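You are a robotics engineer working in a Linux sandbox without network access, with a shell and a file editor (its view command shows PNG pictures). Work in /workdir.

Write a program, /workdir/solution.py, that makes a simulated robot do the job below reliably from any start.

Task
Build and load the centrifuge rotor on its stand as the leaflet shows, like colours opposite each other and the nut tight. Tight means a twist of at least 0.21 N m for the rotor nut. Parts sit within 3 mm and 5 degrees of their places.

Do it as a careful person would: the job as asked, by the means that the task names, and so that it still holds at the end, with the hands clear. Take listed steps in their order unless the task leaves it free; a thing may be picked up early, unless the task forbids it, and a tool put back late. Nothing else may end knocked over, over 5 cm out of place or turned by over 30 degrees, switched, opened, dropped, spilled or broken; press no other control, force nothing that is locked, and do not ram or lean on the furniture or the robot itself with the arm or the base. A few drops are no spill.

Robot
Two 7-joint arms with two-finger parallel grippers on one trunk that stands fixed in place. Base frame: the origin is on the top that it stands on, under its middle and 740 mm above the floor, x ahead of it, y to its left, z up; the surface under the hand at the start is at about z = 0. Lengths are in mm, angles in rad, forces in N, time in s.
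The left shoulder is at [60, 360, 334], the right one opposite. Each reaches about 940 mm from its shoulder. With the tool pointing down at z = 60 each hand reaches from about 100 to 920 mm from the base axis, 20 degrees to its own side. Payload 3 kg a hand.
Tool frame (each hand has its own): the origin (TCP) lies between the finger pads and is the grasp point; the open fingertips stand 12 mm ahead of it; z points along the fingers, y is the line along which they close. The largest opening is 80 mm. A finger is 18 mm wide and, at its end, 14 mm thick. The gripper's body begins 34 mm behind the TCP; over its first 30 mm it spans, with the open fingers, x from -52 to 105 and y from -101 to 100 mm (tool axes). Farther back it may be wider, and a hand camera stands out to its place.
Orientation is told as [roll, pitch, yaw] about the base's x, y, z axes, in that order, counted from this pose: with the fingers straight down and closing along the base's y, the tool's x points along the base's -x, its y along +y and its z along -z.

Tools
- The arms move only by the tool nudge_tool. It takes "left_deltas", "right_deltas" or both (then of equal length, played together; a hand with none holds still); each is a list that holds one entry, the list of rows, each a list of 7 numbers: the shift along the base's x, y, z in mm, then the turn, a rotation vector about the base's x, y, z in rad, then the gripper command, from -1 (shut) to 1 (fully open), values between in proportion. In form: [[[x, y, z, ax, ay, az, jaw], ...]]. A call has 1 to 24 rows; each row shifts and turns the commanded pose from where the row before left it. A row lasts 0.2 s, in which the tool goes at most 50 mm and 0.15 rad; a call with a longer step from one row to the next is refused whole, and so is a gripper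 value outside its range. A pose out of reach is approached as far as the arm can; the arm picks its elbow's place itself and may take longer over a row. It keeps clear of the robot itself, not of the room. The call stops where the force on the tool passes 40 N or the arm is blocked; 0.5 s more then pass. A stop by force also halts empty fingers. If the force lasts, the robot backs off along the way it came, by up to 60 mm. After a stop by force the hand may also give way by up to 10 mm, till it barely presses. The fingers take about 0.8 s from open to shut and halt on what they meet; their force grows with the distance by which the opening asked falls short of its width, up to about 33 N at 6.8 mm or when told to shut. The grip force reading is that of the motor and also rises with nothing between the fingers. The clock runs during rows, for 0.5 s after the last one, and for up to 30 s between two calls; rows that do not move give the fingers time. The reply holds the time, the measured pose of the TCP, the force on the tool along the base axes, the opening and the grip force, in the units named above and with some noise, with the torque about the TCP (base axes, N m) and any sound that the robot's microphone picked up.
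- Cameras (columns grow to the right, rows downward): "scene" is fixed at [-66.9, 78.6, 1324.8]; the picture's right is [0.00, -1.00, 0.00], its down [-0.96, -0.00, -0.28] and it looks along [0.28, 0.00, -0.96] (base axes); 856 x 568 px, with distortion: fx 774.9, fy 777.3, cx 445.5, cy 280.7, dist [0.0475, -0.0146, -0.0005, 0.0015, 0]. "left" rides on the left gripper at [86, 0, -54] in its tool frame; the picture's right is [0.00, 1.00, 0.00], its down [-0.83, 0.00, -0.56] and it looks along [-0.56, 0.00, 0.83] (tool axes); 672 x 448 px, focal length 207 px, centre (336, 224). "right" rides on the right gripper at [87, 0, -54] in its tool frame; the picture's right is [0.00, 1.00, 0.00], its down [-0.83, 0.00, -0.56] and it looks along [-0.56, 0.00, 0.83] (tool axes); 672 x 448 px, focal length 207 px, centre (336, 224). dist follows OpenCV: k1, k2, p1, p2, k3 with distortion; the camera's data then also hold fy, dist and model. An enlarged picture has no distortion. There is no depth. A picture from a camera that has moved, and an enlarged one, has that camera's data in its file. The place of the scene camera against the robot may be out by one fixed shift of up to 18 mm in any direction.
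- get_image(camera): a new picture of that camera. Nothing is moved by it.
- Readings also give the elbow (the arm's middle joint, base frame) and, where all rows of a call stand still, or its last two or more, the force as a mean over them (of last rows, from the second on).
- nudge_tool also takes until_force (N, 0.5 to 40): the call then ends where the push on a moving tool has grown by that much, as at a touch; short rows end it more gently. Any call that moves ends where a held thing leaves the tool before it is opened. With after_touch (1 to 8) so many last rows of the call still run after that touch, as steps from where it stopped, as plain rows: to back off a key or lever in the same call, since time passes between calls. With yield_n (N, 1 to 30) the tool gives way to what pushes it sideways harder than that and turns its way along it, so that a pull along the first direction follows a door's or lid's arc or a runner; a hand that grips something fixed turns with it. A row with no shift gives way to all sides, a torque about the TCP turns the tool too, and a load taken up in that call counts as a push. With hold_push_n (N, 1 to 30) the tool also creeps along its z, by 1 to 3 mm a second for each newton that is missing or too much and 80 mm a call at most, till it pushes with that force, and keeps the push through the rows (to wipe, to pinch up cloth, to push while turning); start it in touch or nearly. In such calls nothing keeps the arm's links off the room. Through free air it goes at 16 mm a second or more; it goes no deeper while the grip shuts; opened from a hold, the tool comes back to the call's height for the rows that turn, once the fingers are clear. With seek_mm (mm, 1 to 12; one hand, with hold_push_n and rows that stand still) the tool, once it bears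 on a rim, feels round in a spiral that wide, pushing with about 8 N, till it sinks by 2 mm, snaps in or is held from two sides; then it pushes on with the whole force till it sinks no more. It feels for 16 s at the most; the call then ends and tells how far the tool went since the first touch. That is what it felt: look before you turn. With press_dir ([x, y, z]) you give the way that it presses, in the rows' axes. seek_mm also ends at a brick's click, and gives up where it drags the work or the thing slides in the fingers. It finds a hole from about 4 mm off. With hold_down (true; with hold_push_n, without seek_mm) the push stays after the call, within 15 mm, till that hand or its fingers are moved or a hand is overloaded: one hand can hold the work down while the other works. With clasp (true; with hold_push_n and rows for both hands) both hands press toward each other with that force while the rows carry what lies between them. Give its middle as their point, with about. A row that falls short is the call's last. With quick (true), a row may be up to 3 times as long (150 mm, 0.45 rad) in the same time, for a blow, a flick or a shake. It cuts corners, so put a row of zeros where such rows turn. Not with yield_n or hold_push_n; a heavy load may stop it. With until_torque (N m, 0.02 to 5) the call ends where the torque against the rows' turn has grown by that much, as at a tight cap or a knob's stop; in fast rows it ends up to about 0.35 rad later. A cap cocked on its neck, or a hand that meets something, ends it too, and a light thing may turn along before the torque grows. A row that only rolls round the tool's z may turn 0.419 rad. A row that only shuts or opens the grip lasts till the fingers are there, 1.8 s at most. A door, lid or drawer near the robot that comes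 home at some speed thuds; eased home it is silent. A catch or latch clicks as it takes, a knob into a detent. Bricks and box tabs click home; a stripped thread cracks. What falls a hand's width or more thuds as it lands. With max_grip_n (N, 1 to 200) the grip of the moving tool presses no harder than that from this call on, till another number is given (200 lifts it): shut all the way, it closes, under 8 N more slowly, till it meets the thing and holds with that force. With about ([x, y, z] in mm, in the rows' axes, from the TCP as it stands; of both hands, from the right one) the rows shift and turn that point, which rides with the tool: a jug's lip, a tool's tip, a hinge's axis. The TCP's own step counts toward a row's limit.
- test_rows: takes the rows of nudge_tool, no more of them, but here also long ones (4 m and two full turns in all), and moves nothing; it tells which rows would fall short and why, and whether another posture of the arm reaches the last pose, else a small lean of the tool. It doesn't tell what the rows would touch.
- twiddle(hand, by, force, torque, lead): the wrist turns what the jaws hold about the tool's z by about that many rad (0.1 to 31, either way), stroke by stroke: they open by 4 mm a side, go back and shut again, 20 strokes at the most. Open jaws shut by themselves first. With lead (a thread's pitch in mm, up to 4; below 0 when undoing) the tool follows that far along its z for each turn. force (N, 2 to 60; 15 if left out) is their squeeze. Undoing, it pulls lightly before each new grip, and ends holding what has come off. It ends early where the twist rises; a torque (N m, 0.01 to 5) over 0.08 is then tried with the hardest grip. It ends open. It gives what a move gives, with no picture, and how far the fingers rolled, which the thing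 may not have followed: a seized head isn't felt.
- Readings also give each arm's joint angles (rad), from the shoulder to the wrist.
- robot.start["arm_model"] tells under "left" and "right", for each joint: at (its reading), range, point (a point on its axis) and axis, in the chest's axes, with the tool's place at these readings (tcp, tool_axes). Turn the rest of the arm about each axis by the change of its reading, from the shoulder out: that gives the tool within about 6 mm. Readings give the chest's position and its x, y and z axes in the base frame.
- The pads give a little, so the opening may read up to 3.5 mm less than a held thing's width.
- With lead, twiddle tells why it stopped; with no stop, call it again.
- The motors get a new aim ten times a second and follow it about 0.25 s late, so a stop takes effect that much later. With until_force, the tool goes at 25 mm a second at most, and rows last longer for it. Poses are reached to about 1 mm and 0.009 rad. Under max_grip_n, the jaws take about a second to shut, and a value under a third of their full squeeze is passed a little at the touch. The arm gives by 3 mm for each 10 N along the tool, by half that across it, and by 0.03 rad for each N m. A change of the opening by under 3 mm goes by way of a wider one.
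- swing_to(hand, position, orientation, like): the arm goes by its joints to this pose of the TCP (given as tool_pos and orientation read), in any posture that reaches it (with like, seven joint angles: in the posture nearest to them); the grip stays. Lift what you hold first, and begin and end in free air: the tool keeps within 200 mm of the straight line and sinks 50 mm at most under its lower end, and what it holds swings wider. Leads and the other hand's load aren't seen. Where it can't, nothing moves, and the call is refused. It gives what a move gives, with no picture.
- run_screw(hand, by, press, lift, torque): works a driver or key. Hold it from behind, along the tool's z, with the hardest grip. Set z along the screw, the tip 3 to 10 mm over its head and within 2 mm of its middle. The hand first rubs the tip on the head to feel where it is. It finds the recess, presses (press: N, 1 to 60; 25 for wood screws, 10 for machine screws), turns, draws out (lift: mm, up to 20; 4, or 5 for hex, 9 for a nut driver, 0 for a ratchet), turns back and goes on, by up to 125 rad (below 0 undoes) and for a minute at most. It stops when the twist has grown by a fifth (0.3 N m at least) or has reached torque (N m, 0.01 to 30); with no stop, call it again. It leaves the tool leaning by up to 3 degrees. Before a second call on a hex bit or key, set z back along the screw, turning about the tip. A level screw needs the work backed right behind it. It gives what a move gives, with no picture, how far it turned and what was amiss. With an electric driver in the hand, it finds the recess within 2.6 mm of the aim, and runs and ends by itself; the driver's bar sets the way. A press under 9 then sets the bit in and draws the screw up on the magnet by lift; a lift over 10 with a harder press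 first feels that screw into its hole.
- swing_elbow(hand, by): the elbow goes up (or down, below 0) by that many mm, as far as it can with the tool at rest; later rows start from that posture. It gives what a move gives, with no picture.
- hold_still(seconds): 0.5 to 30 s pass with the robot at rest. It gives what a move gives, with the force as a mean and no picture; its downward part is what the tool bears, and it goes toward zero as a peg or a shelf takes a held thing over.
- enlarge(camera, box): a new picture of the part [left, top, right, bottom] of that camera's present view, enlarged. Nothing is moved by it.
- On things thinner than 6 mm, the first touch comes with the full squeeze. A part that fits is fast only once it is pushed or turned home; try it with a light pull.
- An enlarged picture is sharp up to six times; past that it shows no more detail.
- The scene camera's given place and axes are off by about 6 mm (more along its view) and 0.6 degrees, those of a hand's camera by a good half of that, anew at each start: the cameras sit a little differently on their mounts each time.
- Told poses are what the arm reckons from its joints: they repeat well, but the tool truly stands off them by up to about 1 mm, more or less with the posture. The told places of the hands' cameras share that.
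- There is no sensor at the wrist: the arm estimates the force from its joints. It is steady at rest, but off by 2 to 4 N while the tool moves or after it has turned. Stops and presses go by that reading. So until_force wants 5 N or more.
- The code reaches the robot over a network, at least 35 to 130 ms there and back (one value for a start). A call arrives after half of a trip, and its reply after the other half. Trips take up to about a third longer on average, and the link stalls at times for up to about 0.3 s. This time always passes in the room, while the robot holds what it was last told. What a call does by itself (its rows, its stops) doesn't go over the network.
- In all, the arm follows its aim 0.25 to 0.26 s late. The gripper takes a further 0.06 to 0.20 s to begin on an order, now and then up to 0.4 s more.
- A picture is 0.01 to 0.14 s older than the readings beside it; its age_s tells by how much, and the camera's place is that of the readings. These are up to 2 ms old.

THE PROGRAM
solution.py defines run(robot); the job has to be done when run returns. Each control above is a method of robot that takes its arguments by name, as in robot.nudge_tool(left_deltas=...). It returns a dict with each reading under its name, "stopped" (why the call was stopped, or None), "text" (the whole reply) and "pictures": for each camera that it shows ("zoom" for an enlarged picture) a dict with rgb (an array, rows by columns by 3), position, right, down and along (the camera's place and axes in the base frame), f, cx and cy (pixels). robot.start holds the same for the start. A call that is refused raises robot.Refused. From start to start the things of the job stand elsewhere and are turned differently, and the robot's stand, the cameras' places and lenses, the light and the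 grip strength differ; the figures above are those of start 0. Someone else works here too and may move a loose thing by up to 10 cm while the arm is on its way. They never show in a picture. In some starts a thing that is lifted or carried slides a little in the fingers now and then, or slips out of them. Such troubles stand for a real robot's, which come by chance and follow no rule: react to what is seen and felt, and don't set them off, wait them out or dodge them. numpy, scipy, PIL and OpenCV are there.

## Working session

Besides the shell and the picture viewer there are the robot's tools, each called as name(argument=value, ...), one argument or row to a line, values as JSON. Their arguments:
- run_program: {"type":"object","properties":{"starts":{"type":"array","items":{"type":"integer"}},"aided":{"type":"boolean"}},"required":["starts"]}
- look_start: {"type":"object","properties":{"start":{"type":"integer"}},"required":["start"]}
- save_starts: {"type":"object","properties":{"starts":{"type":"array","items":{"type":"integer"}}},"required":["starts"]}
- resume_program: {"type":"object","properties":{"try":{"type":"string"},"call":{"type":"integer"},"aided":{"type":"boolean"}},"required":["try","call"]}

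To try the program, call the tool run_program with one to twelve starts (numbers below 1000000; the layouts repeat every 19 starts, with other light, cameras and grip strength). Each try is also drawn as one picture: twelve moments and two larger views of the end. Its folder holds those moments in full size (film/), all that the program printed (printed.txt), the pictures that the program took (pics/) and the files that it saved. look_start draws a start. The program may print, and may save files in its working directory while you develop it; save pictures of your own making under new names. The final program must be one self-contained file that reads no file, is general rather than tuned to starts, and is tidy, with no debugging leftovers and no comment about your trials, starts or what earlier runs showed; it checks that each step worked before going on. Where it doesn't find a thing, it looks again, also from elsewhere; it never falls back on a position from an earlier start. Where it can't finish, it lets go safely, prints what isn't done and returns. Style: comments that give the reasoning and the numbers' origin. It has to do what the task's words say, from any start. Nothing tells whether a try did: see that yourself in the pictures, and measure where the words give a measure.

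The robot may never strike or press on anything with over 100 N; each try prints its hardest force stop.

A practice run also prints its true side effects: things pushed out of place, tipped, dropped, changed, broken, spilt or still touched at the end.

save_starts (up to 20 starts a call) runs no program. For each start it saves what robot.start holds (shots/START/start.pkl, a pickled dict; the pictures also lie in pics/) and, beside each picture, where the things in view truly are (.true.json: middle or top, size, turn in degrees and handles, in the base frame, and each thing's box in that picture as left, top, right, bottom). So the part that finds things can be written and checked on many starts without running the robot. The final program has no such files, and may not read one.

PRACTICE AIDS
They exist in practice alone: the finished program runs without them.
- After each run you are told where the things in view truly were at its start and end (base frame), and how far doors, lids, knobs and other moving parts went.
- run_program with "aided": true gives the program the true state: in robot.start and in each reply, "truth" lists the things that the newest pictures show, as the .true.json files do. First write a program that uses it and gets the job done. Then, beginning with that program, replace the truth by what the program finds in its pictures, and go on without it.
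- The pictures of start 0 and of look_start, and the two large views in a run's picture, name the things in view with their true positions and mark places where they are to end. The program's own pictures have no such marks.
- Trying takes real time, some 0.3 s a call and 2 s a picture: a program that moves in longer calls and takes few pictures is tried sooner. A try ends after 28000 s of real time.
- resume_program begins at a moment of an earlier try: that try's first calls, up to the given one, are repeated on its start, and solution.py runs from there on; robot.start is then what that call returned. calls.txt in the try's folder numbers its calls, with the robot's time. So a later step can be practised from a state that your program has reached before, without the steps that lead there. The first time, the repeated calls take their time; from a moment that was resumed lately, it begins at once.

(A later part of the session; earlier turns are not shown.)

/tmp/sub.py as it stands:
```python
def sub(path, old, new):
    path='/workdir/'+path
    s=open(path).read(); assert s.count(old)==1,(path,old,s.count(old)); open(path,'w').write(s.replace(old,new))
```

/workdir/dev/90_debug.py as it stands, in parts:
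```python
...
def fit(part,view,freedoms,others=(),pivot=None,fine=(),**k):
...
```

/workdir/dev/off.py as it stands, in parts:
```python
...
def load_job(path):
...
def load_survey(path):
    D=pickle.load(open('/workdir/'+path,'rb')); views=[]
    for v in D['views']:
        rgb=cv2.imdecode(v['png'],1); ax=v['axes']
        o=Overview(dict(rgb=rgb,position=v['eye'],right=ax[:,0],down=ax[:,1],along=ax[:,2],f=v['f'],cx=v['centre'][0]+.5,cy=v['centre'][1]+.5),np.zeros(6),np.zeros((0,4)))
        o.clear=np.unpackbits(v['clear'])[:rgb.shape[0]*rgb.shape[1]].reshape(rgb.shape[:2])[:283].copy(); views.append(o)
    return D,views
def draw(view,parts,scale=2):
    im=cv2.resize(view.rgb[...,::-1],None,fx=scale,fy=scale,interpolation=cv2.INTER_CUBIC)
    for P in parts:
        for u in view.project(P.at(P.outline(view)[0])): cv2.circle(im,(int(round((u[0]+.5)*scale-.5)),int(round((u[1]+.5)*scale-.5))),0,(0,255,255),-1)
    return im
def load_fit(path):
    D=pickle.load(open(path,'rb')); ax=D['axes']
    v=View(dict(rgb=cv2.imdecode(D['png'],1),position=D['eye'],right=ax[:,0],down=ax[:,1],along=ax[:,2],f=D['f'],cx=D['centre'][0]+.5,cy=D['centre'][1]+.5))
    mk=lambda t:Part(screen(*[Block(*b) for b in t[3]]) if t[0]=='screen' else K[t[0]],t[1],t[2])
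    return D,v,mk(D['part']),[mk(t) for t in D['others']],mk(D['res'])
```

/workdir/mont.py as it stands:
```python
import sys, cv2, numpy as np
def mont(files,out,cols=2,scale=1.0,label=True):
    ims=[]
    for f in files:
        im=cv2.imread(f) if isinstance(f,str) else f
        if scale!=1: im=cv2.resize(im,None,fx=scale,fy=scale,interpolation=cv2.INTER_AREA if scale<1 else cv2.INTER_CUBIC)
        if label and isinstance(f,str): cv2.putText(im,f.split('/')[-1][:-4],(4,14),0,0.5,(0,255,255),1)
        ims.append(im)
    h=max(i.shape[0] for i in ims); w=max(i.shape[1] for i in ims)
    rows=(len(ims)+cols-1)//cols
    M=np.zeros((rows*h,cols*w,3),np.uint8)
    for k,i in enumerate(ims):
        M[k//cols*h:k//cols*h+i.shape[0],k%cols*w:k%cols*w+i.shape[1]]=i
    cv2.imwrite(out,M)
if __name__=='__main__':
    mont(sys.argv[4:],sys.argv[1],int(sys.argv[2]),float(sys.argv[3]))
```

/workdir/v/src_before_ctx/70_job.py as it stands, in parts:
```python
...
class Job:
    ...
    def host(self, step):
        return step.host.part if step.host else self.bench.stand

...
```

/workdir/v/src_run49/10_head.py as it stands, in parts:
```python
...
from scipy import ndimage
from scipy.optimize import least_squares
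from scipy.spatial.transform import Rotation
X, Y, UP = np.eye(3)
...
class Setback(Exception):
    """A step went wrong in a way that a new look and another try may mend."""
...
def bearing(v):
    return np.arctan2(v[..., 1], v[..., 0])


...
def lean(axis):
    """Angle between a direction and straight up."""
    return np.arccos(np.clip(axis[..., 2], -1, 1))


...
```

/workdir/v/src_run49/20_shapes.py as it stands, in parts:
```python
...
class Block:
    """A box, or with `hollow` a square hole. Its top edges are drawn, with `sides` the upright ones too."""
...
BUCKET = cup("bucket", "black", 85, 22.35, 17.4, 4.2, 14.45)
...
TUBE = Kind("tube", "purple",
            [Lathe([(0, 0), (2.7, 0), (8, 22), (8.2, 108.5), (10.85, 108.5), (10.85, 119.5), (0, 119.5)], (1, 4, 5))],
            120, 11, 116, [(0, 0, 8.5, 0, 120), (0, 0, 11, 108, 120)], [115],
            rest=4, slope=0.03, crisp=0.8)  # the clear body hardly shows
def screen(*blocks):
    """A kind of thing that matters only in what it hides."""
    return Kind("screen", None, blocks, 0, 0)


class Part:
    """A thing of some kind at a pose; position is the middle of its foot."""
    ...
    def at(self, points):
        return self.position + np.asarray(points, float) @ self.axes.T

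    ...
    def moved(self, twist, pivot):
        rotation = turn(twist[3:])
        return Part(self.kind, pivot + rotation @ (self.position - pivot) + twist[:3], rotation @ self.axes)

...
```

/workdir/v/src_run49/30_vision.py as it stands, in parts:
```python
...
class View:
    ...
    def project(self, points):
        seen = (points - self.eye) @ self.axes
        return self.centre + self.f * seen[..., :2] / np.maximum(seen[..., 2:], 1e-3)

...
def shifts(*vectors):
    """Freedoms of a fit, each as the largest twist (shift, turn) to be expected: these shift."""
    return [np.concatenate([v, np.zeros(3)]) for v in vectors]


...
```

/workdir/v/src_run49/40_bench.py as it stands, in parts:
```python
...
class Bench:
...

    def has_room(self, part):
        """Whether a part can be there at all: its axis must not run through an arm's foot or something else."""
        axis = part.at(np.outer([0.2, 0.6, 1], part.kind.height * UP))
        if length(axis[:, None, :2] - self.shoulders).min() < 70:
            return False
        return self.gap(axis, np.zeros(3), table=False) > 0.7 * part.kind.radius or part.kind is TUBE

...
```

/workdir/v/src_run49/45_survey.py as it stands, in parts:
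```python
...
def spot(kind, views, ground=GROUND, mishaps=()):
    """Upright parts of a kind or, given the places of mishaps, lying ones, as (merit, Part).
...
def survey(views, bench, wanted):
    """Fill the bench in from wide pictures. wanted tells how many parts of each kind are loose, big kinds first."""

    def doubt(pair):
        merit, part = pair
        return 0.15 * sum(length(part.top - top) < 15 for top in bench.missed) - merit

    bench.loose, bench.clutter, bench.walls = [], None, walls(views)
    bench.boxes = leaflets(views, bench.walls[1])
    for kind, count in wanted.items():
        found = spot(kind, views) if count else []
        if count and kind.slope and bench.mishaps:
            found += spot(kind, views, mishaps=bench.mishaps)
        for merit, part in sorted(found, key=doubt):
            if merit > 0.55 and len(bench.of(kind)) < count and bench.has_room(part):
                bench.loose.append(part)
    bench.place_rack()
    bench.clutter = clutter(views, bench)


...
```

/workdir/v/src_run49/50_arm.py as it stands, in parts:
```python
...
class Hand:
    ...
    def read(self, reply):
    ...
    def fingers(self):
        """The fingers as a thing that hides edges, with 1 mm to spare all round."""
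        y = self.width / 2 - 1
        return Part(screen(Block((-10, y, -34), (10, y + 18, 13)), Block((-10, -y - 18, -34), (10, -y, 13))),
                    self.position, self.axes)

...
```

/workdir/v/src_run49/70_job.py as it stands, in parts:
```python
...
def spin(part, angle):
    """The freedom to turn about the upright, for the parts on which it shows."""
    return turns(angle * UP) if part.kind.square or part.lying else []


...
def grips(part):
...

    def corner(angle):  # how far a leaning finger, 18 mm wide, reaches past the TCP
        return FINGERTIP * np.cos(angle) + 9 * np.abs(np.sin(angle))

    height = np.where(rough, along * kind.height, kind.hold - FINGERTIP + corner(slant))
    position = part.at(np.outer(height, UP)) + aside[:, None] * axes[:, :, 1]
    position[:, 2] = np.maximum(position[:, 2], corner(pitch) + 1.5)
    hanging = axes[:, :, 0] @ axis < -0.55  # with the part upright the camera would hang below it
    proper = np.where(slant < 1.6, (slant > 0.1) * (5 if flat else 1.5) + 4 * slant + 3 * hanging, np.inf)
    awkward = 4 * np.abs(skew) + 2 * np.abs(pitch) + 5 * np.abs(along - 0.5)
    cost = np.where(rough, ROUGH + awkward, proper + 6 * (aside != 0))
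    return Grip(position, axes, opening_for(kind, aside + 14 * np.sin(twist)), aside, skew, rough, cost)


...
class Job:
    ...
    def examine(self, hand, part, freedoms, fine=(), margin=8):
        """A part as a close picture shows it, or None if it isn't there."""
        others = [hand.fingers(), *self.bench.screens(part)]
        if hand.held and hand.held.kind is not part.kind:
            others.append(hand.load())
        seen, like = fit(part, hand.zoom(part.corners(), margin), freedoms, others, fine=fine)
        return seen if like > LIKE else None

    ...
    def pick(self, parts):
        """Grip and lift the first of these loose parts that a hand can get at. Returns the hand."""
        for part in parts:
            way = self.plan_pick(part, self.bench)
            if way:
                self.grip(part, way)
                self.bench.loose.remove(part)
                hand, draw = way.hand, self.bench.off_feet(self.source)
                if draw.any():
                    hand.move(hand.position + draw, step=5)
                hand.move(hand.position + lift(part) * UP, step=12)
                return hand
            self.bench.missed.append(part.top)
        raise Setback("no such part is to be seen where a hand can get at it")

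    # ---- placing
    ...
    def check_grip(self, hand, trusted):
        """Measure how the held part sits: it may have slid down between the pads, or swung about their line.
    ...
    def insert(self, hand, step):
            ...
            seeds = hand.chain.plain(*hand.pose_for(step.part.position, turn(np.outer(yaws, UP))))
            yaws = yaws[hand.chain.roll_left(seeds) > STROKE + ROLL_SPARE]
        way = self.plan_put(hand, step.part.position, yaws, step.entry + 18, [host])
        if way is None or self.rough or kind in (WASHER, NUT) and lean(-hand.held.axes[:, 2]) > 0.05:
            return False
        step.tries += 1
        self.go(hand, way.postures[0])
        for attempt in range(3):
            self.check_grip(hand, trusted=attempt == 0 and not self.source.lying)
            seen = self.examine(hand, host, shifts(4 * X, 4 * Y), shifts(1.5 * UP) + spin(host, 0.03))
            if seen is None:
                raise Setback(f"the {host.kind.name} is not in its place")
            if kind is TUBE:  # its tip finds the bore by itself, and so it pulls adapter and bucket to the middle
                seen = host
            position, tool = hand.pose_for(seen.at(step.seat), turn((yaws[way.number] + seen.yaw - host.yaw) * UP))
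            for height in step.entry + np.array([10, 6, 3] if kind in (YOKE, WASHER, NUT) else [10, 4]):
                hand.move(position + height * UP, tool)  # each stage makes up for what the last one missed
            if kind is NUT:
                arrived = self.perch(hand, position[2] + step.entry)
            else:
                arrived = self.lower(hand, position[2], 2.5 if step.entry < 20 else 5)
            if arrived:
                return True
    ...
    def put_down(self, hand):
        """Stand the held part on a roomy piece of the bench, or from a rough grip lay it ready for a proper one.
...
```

```bash
cd /workdir && python3 mont.py /tmp/m.png 3 0.8 runs/049_start1004/fit073.jpg runs/049_start1005/fit108.jpg runs/049_start1006/fit069.jpg runs/049_start1004/fit127.jpg runs/049_start1004/fit128.jpg runs/049_start1004/fit129.jpg; grep -n "^\[16[0-6]" runs/049_start1004/log.txt | cut -c1-220 | sed -n 1,50p
```

```text
34:[162]   glide right at [130.5, 236.4, 61.1] miss [-0.2, -0.1, 0.1] rot 0 F [0.1, -0.9, -1.4] w 32.2
35:[163] DROPPED washer [128.8, 238.2, 68.3]
36:[164] PRINT Setback at the washer: the washer has slipped out of the fingers.
449:[1602]   fit 121 yoke 0.61 top [315.67, 89.66, 128.0] d [0.13, -0.36, 0.0] turn [0.0, 0.0, -0.15]
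450:[1602] look_around mounts [[-1.0, -2.3, 1.7, -3.5, 3.3, 3.4], [-0.9, -3.5, -3.9, -3.0, 2.3, -4.9]] [('tube', 538, 377)] stand [315.53, 90.02, 0.0] cpu 6.27
451:[1602] STEP 12 tube call 1012
452:[1602] plan_pick tube [537.74, 376.61, 4.0] left yaw -45.0 lean 0.0 cost 0.03 [-0.03, 0.07, 0.0, 2.47, -0.0, 0.6, -0.82] cpu 0.26
453:[1620]   fit 122 tube 0.49 top [537.33, 376.76, 124.0] d [-0.41, 0.15, 0.0] turn [0.0, 0.0, 0.0]
454:[1621]   glide left at [537.0, 376.6, 146.4] miss [-0.33, -0.16, 0.4] rot [0.16, 0.0, 0.02] F [1.2, 0.1, 0.3] w 38.0
455:[1623]   glide left at [537.7, 376.3, 119.5] miss [0.37, -0.46, -0.5] rot [-0.28, 0.12, 0.02] F [0.1, 0.4, -1.0] w 38.0
456:[1626]   glide left at [537.6, 376.7, 194.7] miss [-0.1, 0.4, 0.2] rot 0 F [0.4, 0.1, -1.8] w 20.8
457:[1626] plan_put held [0.82, 0.64, 115.5] left yaw -44.95 lean 0.31 cost 0.01 [0.92, -0.3, -0.0, 2.57, 0.01, 0.86, 0.13] cpu 0.09
458:[1632]   fit 123 tube 0.23 top [315.59, 27.32, 270.82] d [-0.35, -0.35, 1.02] turn [0.0, 0.0, 0.0]
459:[1632]   fit 124 tube 0.47 top [317.21, 24.86, 269.44] d [1.27, -2.81, -2.36] turn [-4.6, -4.59, 0.05]
460:[1632] check_grip held [-15.65, -0.43, 117.13] tilt 6.39 cpu 0.61
461:[1632]   fit 125 red adapter 0.87 top [315.43, 27.1, 134.28] d [-0.13, 0.08, 0.28] turn [0.0, 0.0, 0.0]
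462:[1634]   glide left at [314.9, 30.0, 262.0] miss [0.4, 0.47, -0.14] rot [0.35, -0.06, -0.09] F [0.2, -1.0, -0.1] w 20.8
463:[1635]   glide left at [314.6, 28.9, 256.3] miss [0.1, -0.63, 0.16] rot [-0.14, 0.18, 0.43] F [-1.2, -0.6, -1.5] w 20.8
464:[1640]   glide left at [314.3, 28.9, 160.2] miss [-0.3, 0.0, 0.06] rot 0 F [0.4, -0.4, 0.0] w 20.8
465:[1642]   glide left at [314.2, 29.3, 190.4] miss [-0.1, 0.4, 0.3] rot 0 F [1.1, -0.7, -1.2] w 37.8
466:[1642]   fit 126 tube 0.85 top [312.55, 25.91, 162.34] d [-3.02, -1.12, -0.66] turn [0.0, 0.0, 0.0]
467:[1645]   fit 127 tube 0.89 top [312.32, 26.0, 162.54] d [-3.24, -1.02, -3.46] turn [0.0, 0.0, 0.0]
468:[1649]   fit 128 tube 0.76 top [312.16, 25.92, 162.2] d [-3.41, -1.11, -3.8] turn [0.0, 0.0, 0.0]
469:[1652]   fit 129 tube 0.77 top [311.38, 25.93, 161.19] d [-4.19, -1.09, -4.81] turn [0.0, 0.0, 0.0]
470:[1652] PRINT Setback at the tube: the tube is not in its seat.
```

View /tmp/m.png

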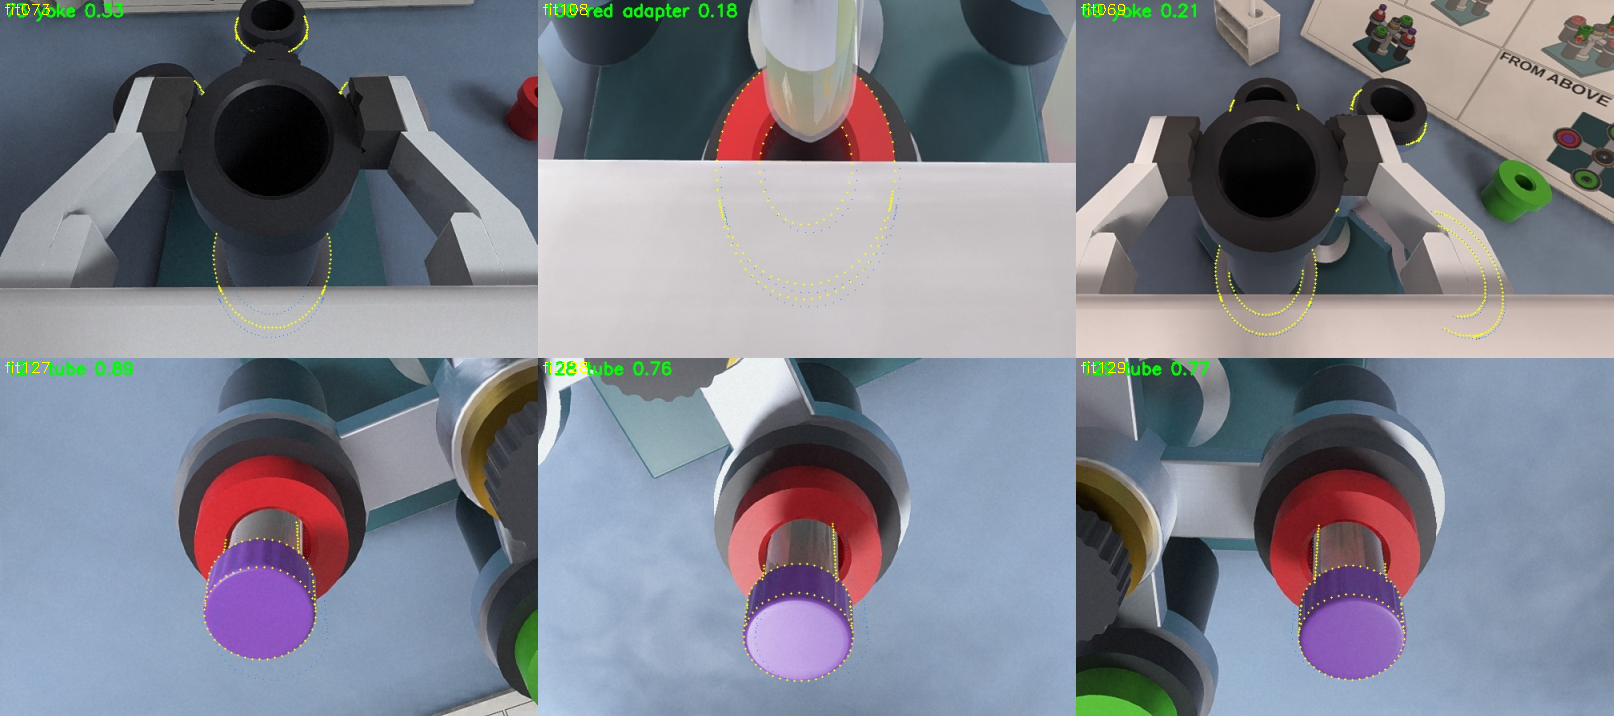

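```bash
cd /workdir && cat > /tmp/e1.py <<'E'
exec(open('/workdir/dev/off.py').read())
for f in ['049_start1004/fit073','049_start1005/fit108','049_start1006/fit069']:
    D,v,part,others,res=load_fit('/workdir/runs/'+f+'.pkl')
    fing=others[0]
    col=v.rgb[:,5:60].astype(float).mean((1,2)); d=np.abs(np.diff(col)); r=d[150:].argmax()+150.5
    ray=v.axes@np.array([(30-v.centre[0])/v.f,(r-v.centre[1])/v.f,1]); e=(v.eye-fing.position)@fing.axes; ray=ray@fing.axes
    print(f,r,e, [ (z,round((e+ray*(z-e[2])/ray[2])[0],1)) for z in (-34,-36,-40)])
E
python3 /tmp/e1.py; python3 dev/sumr.py runs/049_start1001 runs/049_start1002 | cut -c1-600; grep -h TRUTH runs/049_start100[12]/log.txt; cat /tmp/sub.py
```

```text
049_start1004/fit073 359.5 [ 86.60901819   0.11136389 -51.51192803] [(-34, np.float64(17.6)), (-36, np.float64(25.5)), (-40, np.float64(41.3))]
049_start1005/fit108 199.5 [ 88.08855894   1.94668318 -54.2453889 ] [(-34, np.float64(14.9)), (-36, np.float64(22.1)), (-40, np.float64(36.6))]
049_start1006/fit069 367.5 [ 87.3640337   -1.31843634 -53.24430641] [(-34, np.float64(14.6)), (-36, np.float64(22.2)), (-40, np.float64(37.3))]
== runs/049_start1001
 {NOTE reach left [235.0, 110.0, 300.0] True [0.48, -0.84, 0.47, 2.82, 0.38, 1.13,} {lay_out NOTE [364.87, 90.52, 0.0] 0.21 cpu 0.0} r30/0 r45/0 r-225/0 r75/0
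[97] 0 yoke    c79 r60/0 13:.69 !! Setback at the yoke: the yoke has slipped out of the fingers. 14:.66 r30/0 r45/0 r-225/0 r75/0
[189] 0 yoke    c139 15:.02 16:.03 17:.04 r60/0 18:.23 !! Setback at the yoke: things have been moved near the yoke. 19:.67 r30/0 r45/0 r-225/0 r75/0
[298] 0 yoke    c203 20:.02 21:.03 22:.04 r-240/0 23:.21 !! Setback at the yoke: things have been moved near the yoke. 24:.66 r30/0 r45/0 r-225/0 l-30/0
[402] 0 yoke    c267 25:.02 26:.03 27:.05 l-75/0 28:.25 !! Setback at the yoke: things have been moved near the yoke. 29:.65 r30/0 r45/0 r-225/0 r75/0
[500] 0 yoke    c324 30:.02 31:.04 32:.04 r-120/0 33:.26 !! Setback at the yoke: things have been moved near the yoke. 34:.65 r30/0 l-45/0 r-225/0 r75/0
[615] 0 yoke    c389 35:.02 36:.03 37:.05 r-45/0 38:.27 !! Setback at the yoke: things have been moved near the yoke. 39:.66 r30/0 r45/0 r-225/0 r75/0
[725] 0 yoke    c453 40:.02 41:.03 42:.04 r30/0 43:.22 !! Setback at the yoke: things have been moved near the yoke. 44:.66 r30/0 r45/0 r-225/0 r75/0
[832] 0 yoke    c517 45:.01 46:.04 47:.04 r-210/0 48:.23 !! Setback at the yoke: things have been moved near the yoke. !! Not done: yoke, washer, nut, bucket, bucket, bucket, bucket, red adapter, red adapter, green adapter, green a
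== runs/049_start1002
 {NOTE reach left [235.0, 110.0, 300.0] True [0.48, -0.84, 0.46, 2.82, 0.38, 1.14,} {lay_out NOTE [365.33, -9.44, 0.0] 0.07 cpu 0.0} l-75/0 NONE r30/0 r30/0 13:.84 14:.72 15:.73 grip(-0.3 0.3 t0.18) <touch> {put_down [437.0, -267.0, 0.0] cpu 0.57} r-225/0
[142] 0 yoke    c97 r60/0 16:.73 !! Setback at the yoke: the yoke has slipped out of the fingers. 17:.74 l-75/0 r-225/0
[225] 0 yoke    c157 18:.04 19:.03 20:.06 r60/0 21:.25 !! Setback at the yoke: things have been moved near the yoke. 22:.75 l-75/0 r-225/0
[332] 0 yoke    c215 23:.04 24:.02 25:.07 l-45/0 26:.28 !! Setback at the yoke: things have been moved near the yoke. 27:.75 l-75/0 r-225/0
[435] 0 yoke    c273 28:.04 29:.03 30:.06 l-75/0 31:.26 !! Setback at the yoke: things have been moved near the yoke. 32:.73 l-75/0 r-225/0
[538] 0 yoke    c331 33:.05 34:.02 35:.06 r30/0 36:.25 !! Setback at the yoke: things have been moved near the yoke. 37:.74 l-75/0 r-225/0
[644] 0 yoke    c390 38:.04 39:.02 40:.06 r-240/0 41:.23 !! Setback at the yoke: things have been moved near the yoke. 42:.74 l-75/0 r-225/0
[742] 0 yoke    c447 43:.04 44:.02 45:.07 l-105/0 46:.26 !! Setback at the yoke: things have been moved near the yoke. 47:.74 l-75/0 r-225/0
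[841] 0 yoke    c504 48:.04 49:.03 50:.07 r-210/0 51:.26 !! Setback at the yoke: things have been moved near the yoke. !! Not done: yoke, washer, nut, bucket, bucket, bucket, bucket, red adapter, red adapter, green adapter, green a
def sub(path, old, new):
    path='/workdir/'+path
    s=open(path).read(); assert s.count(old)==1,(path,old,s.count(old)); open(path,'w').write(s.replace(old,new))
```

```bash
cd /workdir && python3 mont.py /tmp/m.png 3 0.8 runs/049_start1001/fit018.jpg runs/049_start1001/fit028.jpg runs/049_start1002/fit021.jpg runs/049_start1002/fit026.jpg runs/049_start1006/fit094.jpg runs/049_start1006/fit099.jpg; ls runs/049_start1001/*.pkl runs/049_start1002/*.pkl runs/049_start1006/*.pkl | grep -v fit | tr '\n' ' '
```

```text
runs/049_start1001/state_079.pkl runs/049_start1001/state_139.pkl runs/049_start1001/state_203.pkl runs/049_start1001/state_267.pkl runs/049_start1001/state_324.pkl runs/049_start1001/state_389.pkl runs/049_start1001/state_453.pkl runs/049_start1001/state_517.pkl runs/049_start1001/survey_079.pkl runs/049_start1001/survey_139.pkl runs/049_start1001/survey_203.pkl runs/049_start1001/survey_267.pkl runs/049_start1001/survey_324.pkl runs/049_start1001/survey_389.pkl runs/049_start1001/survey_453.pkl runs/049_start1001/survey_517.pkl runs/049_start1002/state_097.pkl runs/049_start1002/state_157.pkl runs/049_start1002/state_215.pkl runs/049_start1002/state_273.pkl runs/049_start1002/state_331.pkl runs/049_start1002/state_390.pkl runs/049_start1002/state_447.pkl runs/049_start1002/state_504.pkl runs/049_start1002/survey_079.pkl runs/049_start1002/survey_157.pkl runs/049_start1002/survey_215.pkl runs/049_start1002/survey_273.pkl runs/049_start1002/survey_331.pkl runs/049_start1002/survey_390.pkl runs/049_start1002/survey_447.pkl runs/049_start1002/survey_504.pkl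 runs/049_start1006/state_080.pkl runs/049_start1006/state_1019.pkl runs/049_start1006/state_1073.pkl runs/049_start1006/state_138.pkl runs/049_start1006/state_159.pkl runs/049_start1006/state_183.pkl runs/049_start1006/state_244.pkl runs/049_start1006/state_372.pkl runs/049_start1006/state_391.pkl runs/049_start1006/state_414.pkl runs/049_start1006/state_475.pkl runs/049_start1006/state_572.pkl runs/049_start1006/state_629.pkl runs/049_start1006/state_666.pkl runs/049_start1006/state_723.pkl runs/049_start1006/state_777.pkl runs/049_start1006/state_844.pkl runs/049_start1006/state_904.pkl runs/049_start1006/state_965.pkl runs/049_start1006/survey_080.pkl runs/049_start1006/survey_1019.pkl runs/049_start1006/survey_1073.pkl runs/049_start1006/survey_138.pkl runs/049_start1006/survey_244.pkl runs/049_start1006/survey_475.pkl runs/049_start1006/survey_572.pkl runs/049_start1006/survey_629.pkl runs/049_start1006/survey_723.pkl runs/049_start1006/survey_777.pkl runs/049_start1006/survey_844.pkl runs/049_start1006/survey_904.pkl runs/049_start1006/survey_965.pkl 
```

View /tmp/m.png

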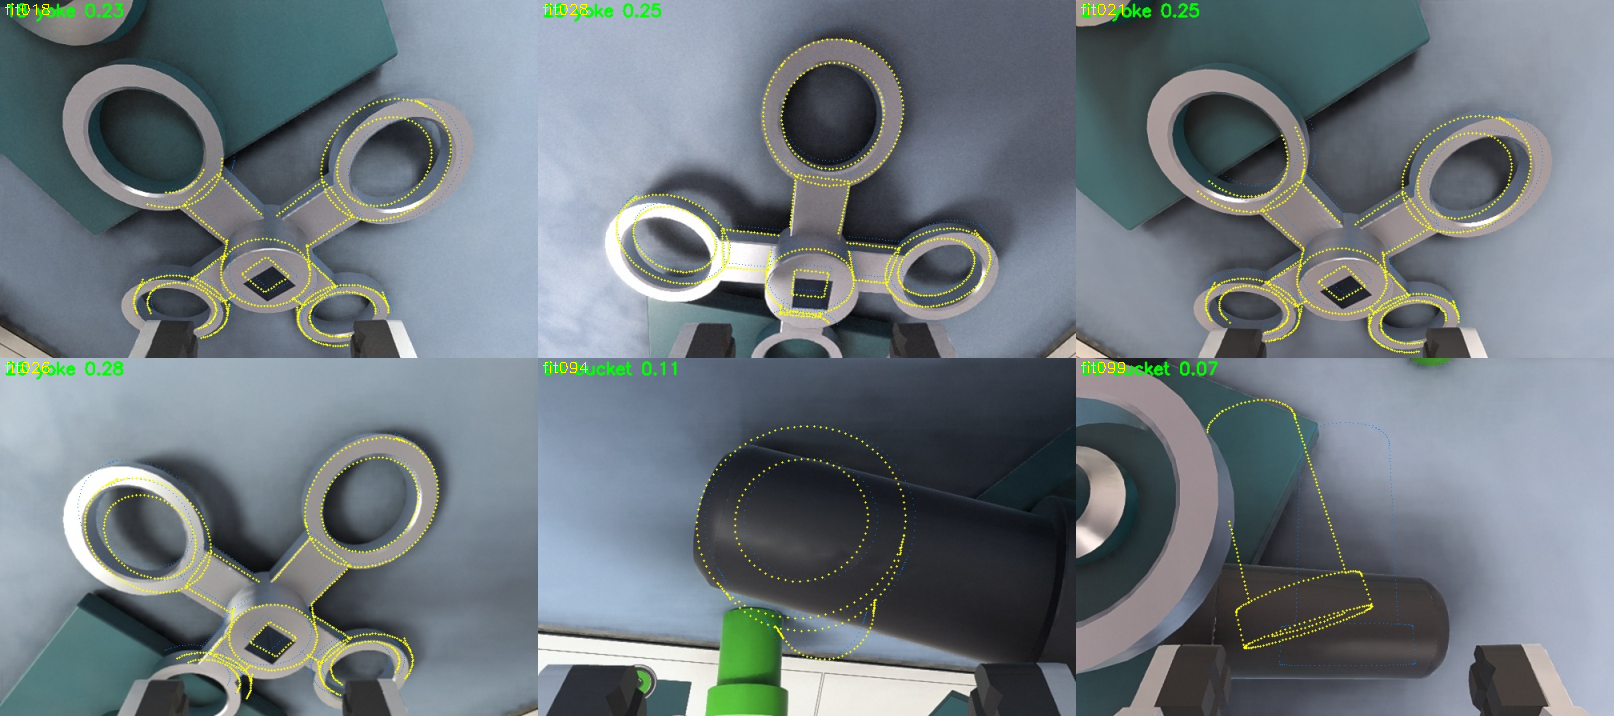

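```bash
cd /workdir && for d in runs/0[0-4]*; do if [ -f $d/log.txt ] && ! grep -q DROPPED $d/log.txt && grep -q -E "slipped|left the tool" $d/log.txt; then echo "== $d"; grep -B3 -E "PRINT.*(slipped|left the tool)" $d/log.txt | cut -c1-200; fi; done
```

```text
== runs/022_start21
[127]   glide right at [363.6, 283.8, 70.2] miss [-0.3, -0.5, -0.1] rot 0 F [0.5, 0.9, -2.6] w 37.5
[127] plan_put held [0.26, 0.29, 25.3] [0.97, 0.18, -0.0, 2.24, 0.0, 0.72, -0.12] cpu 0.02
[129]   STOP right stopped (right hand): the held thing left the tool; the commanded pose is now the measured one [370.7, 267.5, 156.5] F [0.8, 0.8, 1.1] w 0.0 []
[129] PRINT SETBACK the right arm was stopped on its way (stopped (right hand): the held thing left the tool; the commanded pose is now the measured one)
== runs/044_start83
[767]   glide left at [150.5, -241.6, 89.6] miss [-0.08, 0.17, -0.13] rot [-0.06, 0.03, 0.02] F [1.4, 1.7, -0.2] w 60.3
[771]   glide left at [150.9, -241.9, 134.5] miss [0.5, -0.4, -0.1] rot 0 F [1.7, -0.3, -2.1] w 43.0
[771] plan_put held [39.24, 0.45, 80.55] left yaw -44.93 lean 26.07 cost 0.63 [0.76, -0.22, 0.19, 2.83, -0.37, 0.08, 0.54] cpu 0.09
[777] PRINT Setback at the bucket: the bucket has slipped out of the fingers.
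--
[1116]   fit 76 bucket 0.78 top [353.9, -365.41, 85.0] d [0.58, -0.08, 0.0] turn [0.0, 0.0, 0.0]
[1120]   glide left at [353.4, -364.7, 107.3] miss [-0.5, 0.71, 0.3] rot [-0.23, 0.18, -0.0] F [-0.6, 1.7, -0.9] w 60.9
[1122]   glide left at [354.6, -365.4, 86.2] miss [0.7, 0.01, -0.8] rot [-0.07, -0.2, -0.0] F [-0.5, -0.4, 0.3] w 60.9
[1127] PRINT Setback at the bucket: the bucket has slipped out of the fingers.
== runs/044_start93
[178]   fit 13 yoke 0.67 top [366.62, 167.95, 28.0] d [-0.19, 0.81, 0.0] turn [0.0, 0.0, 0.37]
[200]   glide right at [366.6, 167.7, 49.9] miss [-0.02, -0.25, -0.1] rot [-0.28, -0.03, 0.28] F [-3.9, -2.6, -0.9] w 54.0
[202]   glide right at [366.9, 168.1, 24.8] miss [0.28, 0.15, -0.2] rot [0.21, 0.01, -0.18] F [0.5, 1.2, -2.9] w 54.0
[206] PRINT Setback at the yoke: the yoke has slipped out of the fingers.
== runs/045_start104
[649]   glide right at [422.3, -159.3, 86.4] miss [-0.14, -0.67, -0.6] rot [-0.09, 0.15, 0.19] F [-0.5, -0.1, 1.4] w 60.5
[652]   glide right at [421.9, -159.3, 131.7] miss [-0.4, 0.0, 0.3] rot 0 F [-1.1, 0.6, 0.0] w 44.1
[652] plan_put held [-0.72, 0.51, 86.4] right yaw -224.84 lean 0.17 cost 0.09 [1.08, 0.06, 0.0, 2.33, -0.0, 0.76, -1.28] cpu 0.07
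[656] PRINT Setback at the bucket: the bucket has slipped out of the fingers.
== runs/045_start96
[517]   fit 51 bucket 0.78 top [164.17, -4.12, 85.0] d [-0.14, 0.82, 0.0] turn [0.0, 0.0, 0.0]
[519]   glide right at [164.4, -4.6, 106.8] miss [0.23, -0.48, -0.2] rot [-0.16, -0.08, -0.08] F [0.1, 0.0, 2.4] w 60.9
[520]   glide right at [164.2, -4.3, 87.3] miss [0.03, -0.18, 0.3] rot [-0.16, -0.08, -0.08] F [1.4, -0.4, 0.6] w 60.9
[524] PRINT Setback at the bucket: the bucket has slipped out of the fingers.
--
[776]   fit 78 green adapter 0.76 top [95.79, -159.66, 46.0] d [-0.08, 0.34, 0.0] turn [0.0, 0.0, 0.0]
[778]   glide left at [95.5, -159.3, 68.5] miss [-0.29, 0.36, 0.5] rot [0.11, -0.0, -0.13] F [0.8, -2.3, -0.4] w 51.3
[780]   glide left at [95.8, -159.5, 47.8] miss [0.01, 0.16, -0.2] rot [0.11, -0.0, -0.01] F [-0.6, 0.6, 1.2] w 51.3
[782] PRINT Setback at the green adapter: the green adapter has slipped out of the fingers.
== runs/048_start96
[965]   glide left at [115.9, -182.5, 16.0] miss [0.18, 0.01, -0.2] rot [0.23, 0.12, -0.16] F [3.0, -0.5, 1.8] w 79.2
[965]   TRUTH tilted tube adapter [116.0, -183.0, 18.0] 91 -67.0
[967]   TRUTH tilted tube adapter [108.0, -178.0, 16.0] 84 -172.0
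[969] PRINT Setback at the green adapter: the green adapter has slipped out of the fingers.
```

```bash
cd /workdir && cat > /tmp/p1.py <<'E'
exec(open('/tmp/sub.py').read())
sub('src/10_head.py','from scipy.optimize import least_squares','from scipy.optimize import least_squares, linprog')
sub('src/40_bench.py','''    def has_room(self, part):''','''    def propped(self, part):
        """A loose part as it rests if it has fallen over the edge of the stand's base: tipped, its middle lowest."""
        skin = part.at([(x + r * np.cos(a), y + r * np.sin(a), z) for x, y, r, z0, z1 in part.kind.hull
                        for a in YAWS for z in np.linspace(z0, z1, 9)])
        aside = np.abs((skin - self.stand.position) @ self.stand.axes)[:, :2].max(1)
        if not np.any((aside < 66) & (skin[:, 2] < 8)):  # 4 mm in from the base's faces may be the survey's error
            return part
        middle = part.at(part.kind.height / 2 * UP)
        rises = np.column_stack([np.ones(len(skin)), np.cross(skin - middle, UP)[:, :2]])  # per unit of each twist
        twist = linprog([1, 0, 0], -rises, skin[:, 2] - 12 * (aside < 70), bounds=(None, None)).x
        return part.moved(np.array([0, 0, *twist, 0]), middle)

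    def has_room(self, part):''')
sub('src/45_survey.py','''        for merit, part in sorted(found, key=doubt):
            if merit''','''        for merit, part in sorted(found, key=doubt):
            part = bench.propped(part) if bench.mishaps else part
            if merit''')
sub('src/50_arm.py','''        """The fingers as a thing that hides edges, with 1 mm to spare all round."""
        y = self.width / 2 - 1
        return Part(screen(Block((-10, y, -34), (10, y + 18, 13)), Block((-10, -y - 18, -34), (10, -y, 13))),
                    self.position, self.axes)''','''        """The fingers and the gripper's face as a thing that hides edges, with 1 mm to spare all round."""
        y = self.width / 2 - 1
        return Part(screen(Block((-10, y, -34), (10, y + 18, 13)), Block((-10, -y - 18, -34), (10, -y, 13)),
                           Block((-18, -101, -90), (18, 101, -33))), self.position, self.axes)''')
sub('src/70_job.py','''    proper = np.where(slant < 1.6, (slant > 0.1) * (5 if flat else 1.5) + 4 * slant + 3 * hanging, np.inf)
''','''    proper = np.where(slant < 1.6, (slant > 0.1) * (5 if flat else 1.5) + 4 * slant + 3 * hanging, np.inf)
    proper += 50 * np.abs(axes[:, :, 1] @ axis)  # a tipped part is gripped on its level sides, lest the pads turn it
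''')
sub('src/70_job.py','''            self.check_grip(hand, trusted=attempt == 0 and not self.source.lying)
            seen = self.examine(hand, host, shifts(4 * X, 4 * Y), shifts(1.5 * UP) + spin(host, 0.03))
            if seen is None:
                raise Setback(f"the {host.kind.name} is not in its place")
            if kind is TUBE:  # its tip finds the bore by itself, and so it pulls adapter and bucket to the middle
                seen = host
''','''            self.check_grip(hand, trusted=attempt == 0 and lean(self.source.axes[:, 2]) < 0.02)
            seen = self.examine(hand, host, shifts(4 * X, 4 * Y), shifts(1.5 * UP) + spin(host, 0.03))
            if seen is None and lean(-hand.axes[:, 2]) < 1:  # a level gripper may hide the host from its camera
                raise Setback(f"the {host.kind.name} is not in its place")
            if seen is None or kind is TUBE:  # a tube finds the bore, and so pulls adapter and bucket to the middle
                seen = host
''')
sub('src/70_job.py','''                return hand
            self.put_down(hand)
            parts =''','''                return hand
            self.failed.append(self.aim)
            self.put_down(hand)
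            parts =''')
E
python3 /tmp/p1.py && cat > /tmp/e2.py <<'E'
exec(open('/workdir/dev/off.py').read())
import time
ims=[]
for run,st,fs in [('049_start1001','139',[18,23,28,33,38,43,48]),('049_start1002','157',[21,26,31,36,41,46,51])]:
    job=load_job('runs/%s/state_%s.pkl'%(run,st))
    for n in fs:
        D,v,part,others,res=load_fit('/workdir/runs/%s/fit%03d.pkl'%(run,n))
        t=time.time(); p=job.bench.propped(part); t=time.time()-t
        r,l=fit(p,v,D['freedoms'],others)
        print(run,n,'old %.2f new %.2f'%(D['like'],l),'tilt %.1f'%np.degrees(lean(p.axes[:,2])),r.at(14*UP).round(1),np.degrees(r.yaw).round(1),(r.top-p.top).round(1),'%.2f s'%t)
        if n in (18,21): ims.append(draw(v,[r],1))
cv2.imwrite('/tmp/m.png',np.hstack(ims))
E
python3 /tmp/e2.py
```

```text
049_start1001 18 old 0.23 new 0.48 tilt 4.9 [370.4 205.   21.5] 8.6 [ 0.6 -3.8  0. ] 0.02 s
049_start1001 23 old 0.21 new 0.48 tilt 4.9 [369.2 205.2  21.5] 8.3 [-0.3 -2.9  0. ] 0.01 s
049_start1001 28 old 0.25 new 0.54 tilt 5.1 [370.1 203.2  21.8] 8.2 [ 0.2 -2.6  0. ] 0.01 s
049_start1001 33 old 0.26 new 0.56 tilt 5.1 [369.3 203.1  21.7] 8.1 [-0.9 -4.4  0. ] 0.01 s
049_start1001 38 old 0.27 new 0.58 tilt 5.1 [369.9 203.3  21.8] 8.5 [ 0.3 -3.9  0. ] 0.01 s
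049_start1001 43 old 0.22 new 0.48 tilt 5.1 [370.5 204.7  21.7] 8.6 [ 1.5 -3.   0. ] 0.01 s
049_start1001 48 old 0.23 new 0.49 tilt 5.1 [368.6 204.9  21.8] 8.2 [-1.4 -1.2  0. ] 0.01 s
049_start1002 21 old 0.25 new 0.54 tilt 4.6 [361.2 118.8  21. ] 5.6 [ 1.2 -0.5  0. ] 0.01 s
049_start1002 26 old 0.28 new 0.59 tilt 4.7 [360.5 117.6  21.1] 5.8 [ 0.4 -0.   0. ] 0.01 s
049_start1002 31 old 0.26 new 0.56 tilt 4.7 [360.3 117.4  21.1] 5.6 [ 0.1 -0.7  0. ] 0.01 s
049_start1002 36 old 0.25 new 0.54 tilt 4.6 [361.2 118.6  21. ] 5.7 [ 1.3 -0.7  0. ] 0.01 s
049_start1002 41 old 0.23 new 0.56 tilt 4.6 [360.2 118.6  21. ] 5.3 [ 0.  -0.7  0. ] 0.01 s
049_start1002 46 old 0.26 new 0.58 tilt 4.7 [360.1 117.4  21.1] 5.5 [-0.2 -1.2  0. ] 0.01 s
049_start1002 51 old 0.26 new 0.57 tilt 4.7 [360.  118.3  21.1] 5.5 [-0.5  0.4 -0. ] 0.01 s
```

```bash
cd /workdir && cat > /tmp/e3.py <<'E'
exec(open('/workdir/dev/off.py').read())
import time
for n in ['723','777','844']:
    job=load_job('runs/049_start1006/state_%s.pkl'%n); b=job.bench
    D,views=load_survey('runs/049_start1006/survey_%s.pkl'%n)
    b.mishaps=[np.array([355,-40,200.])]
    found=spot(BUCKET,views)+spot(BUCKET,views,mishaps=b.mishaps)
    b.loose=[]; b.clutter=None
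    for m,p in sorted(found,key=lambda t:-t[0])[:6]:
        q=b.propped(p); print(n,'%.2f'%m,p.lying,q.at(42*UP).round(),'tilt %.0f'%np.degrees(lean(q.axes[:,2])),'dir %.0f'%np.degrees(bearing(q.axes[:,2])),b.has_room(p),b.has_room(q))
    if n=='723':
        c=np.array([362,-11,27.]); ims=[]
        for v in views:
            u=v.project(c).astype(int); im=np.pad(v.rgb[...,::-1],((300,400),(400,400),(0,0)))
            u=np.clip(u,[-300,-200],[900,500]); ims.append(cv2.resize(im[u[1]+250:u[1]+350,u[0]+350:u[0]+450],None,fx=3,fy=3,interpolation=cv2.INTER_CUBIC))
        cv2.imwrite('/tmp/m.png',np.vstack([np.hstack(ims[:5]),np.hstack((ims+ims)[5:10])]))
E
python3 /tmp/e3.py; grep -n -E "DROPPED|STEP" runs/049_start1001/log.txt | head; sed -n 95,106p runs/049_start1001/calls.txt | cut -c1-200
```

```text
723 0.58 True [394. -15.  20.] tilt 86 dir -154 True True
723 0.56 False [ 32. -17.  42.] tilt 0 dir 0 False False
723 0.55 True [367. -20.  26.] tilt 78 dir 108 False True
723 0.44 False [435.  98.  54.] tilt 40 dir 0 False False
723 0.44 True [334. -30.  20.] tilt 86 dir -74 True True
723 0.44 True [357. -16.  26.] tilt 78 dir 119 False True
777 0.56 True [367. -20.  26.] tilt 78 dir 109 False True
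777 0.56 True [397. -17.  20.] tilt 86 dir -158 True True
777 0.46 True [369. -11.  27.] tilt 77 dir 100 False True
777 0.44 True [341. -13.  26.] tilt 95 dir -87 False True
777 0.44 False [ 31. -17.  42.] tilt 0 dir 0 False False
777 0.42 False [433.  94.  54.] tilt 40 dir 0 False False
844 0.63 False [ 31. -16.  42.] tilt 0 dir 0 False False
844 0.56 True [393.  -9.  20.] tilt 86 dir -156 True True
844 0.53 True [367. -20.  26.] tilt 78 dir 107 False True
844 0.43 False [429.  96.  54.] tilt 0 dir 0 False False
844 0.43 True [369. -11.  27.] tilt 77 dir 98 False True
844 0.42 True [371.   1.  27.] tilt 95 dir -43 False True
12:[97] STEP 0 yoke call 79
19:[134] DROPPED yoke [364.0, 91.4, 189.5]
28:[189] STEP 0 yoke call 139
42:[298] STEP 0 yoke call 203
56:[402] STEP 0 yoke call 267
70:[500] STEP 0 yoke call 324
84:[615] STEP 0 yoke call 389
98:[725] STEP 0 yoke call 453
112:[832] STEP 0 yoke call 517
95 136.2 s nudge_tool
96 137.3 s nudge_tool
97 140.4 s nudge_tool
98 142.7 s swing_to
99 144.3 s swing_to
100 145.9 s swing_to
101 146.7 s nudge_tool
102 146.7 s get_image
103 148.6 s swing_to
104 149.4 s nudge_tool
105 149.4 s get_image
106 152.5 s swing_to
```

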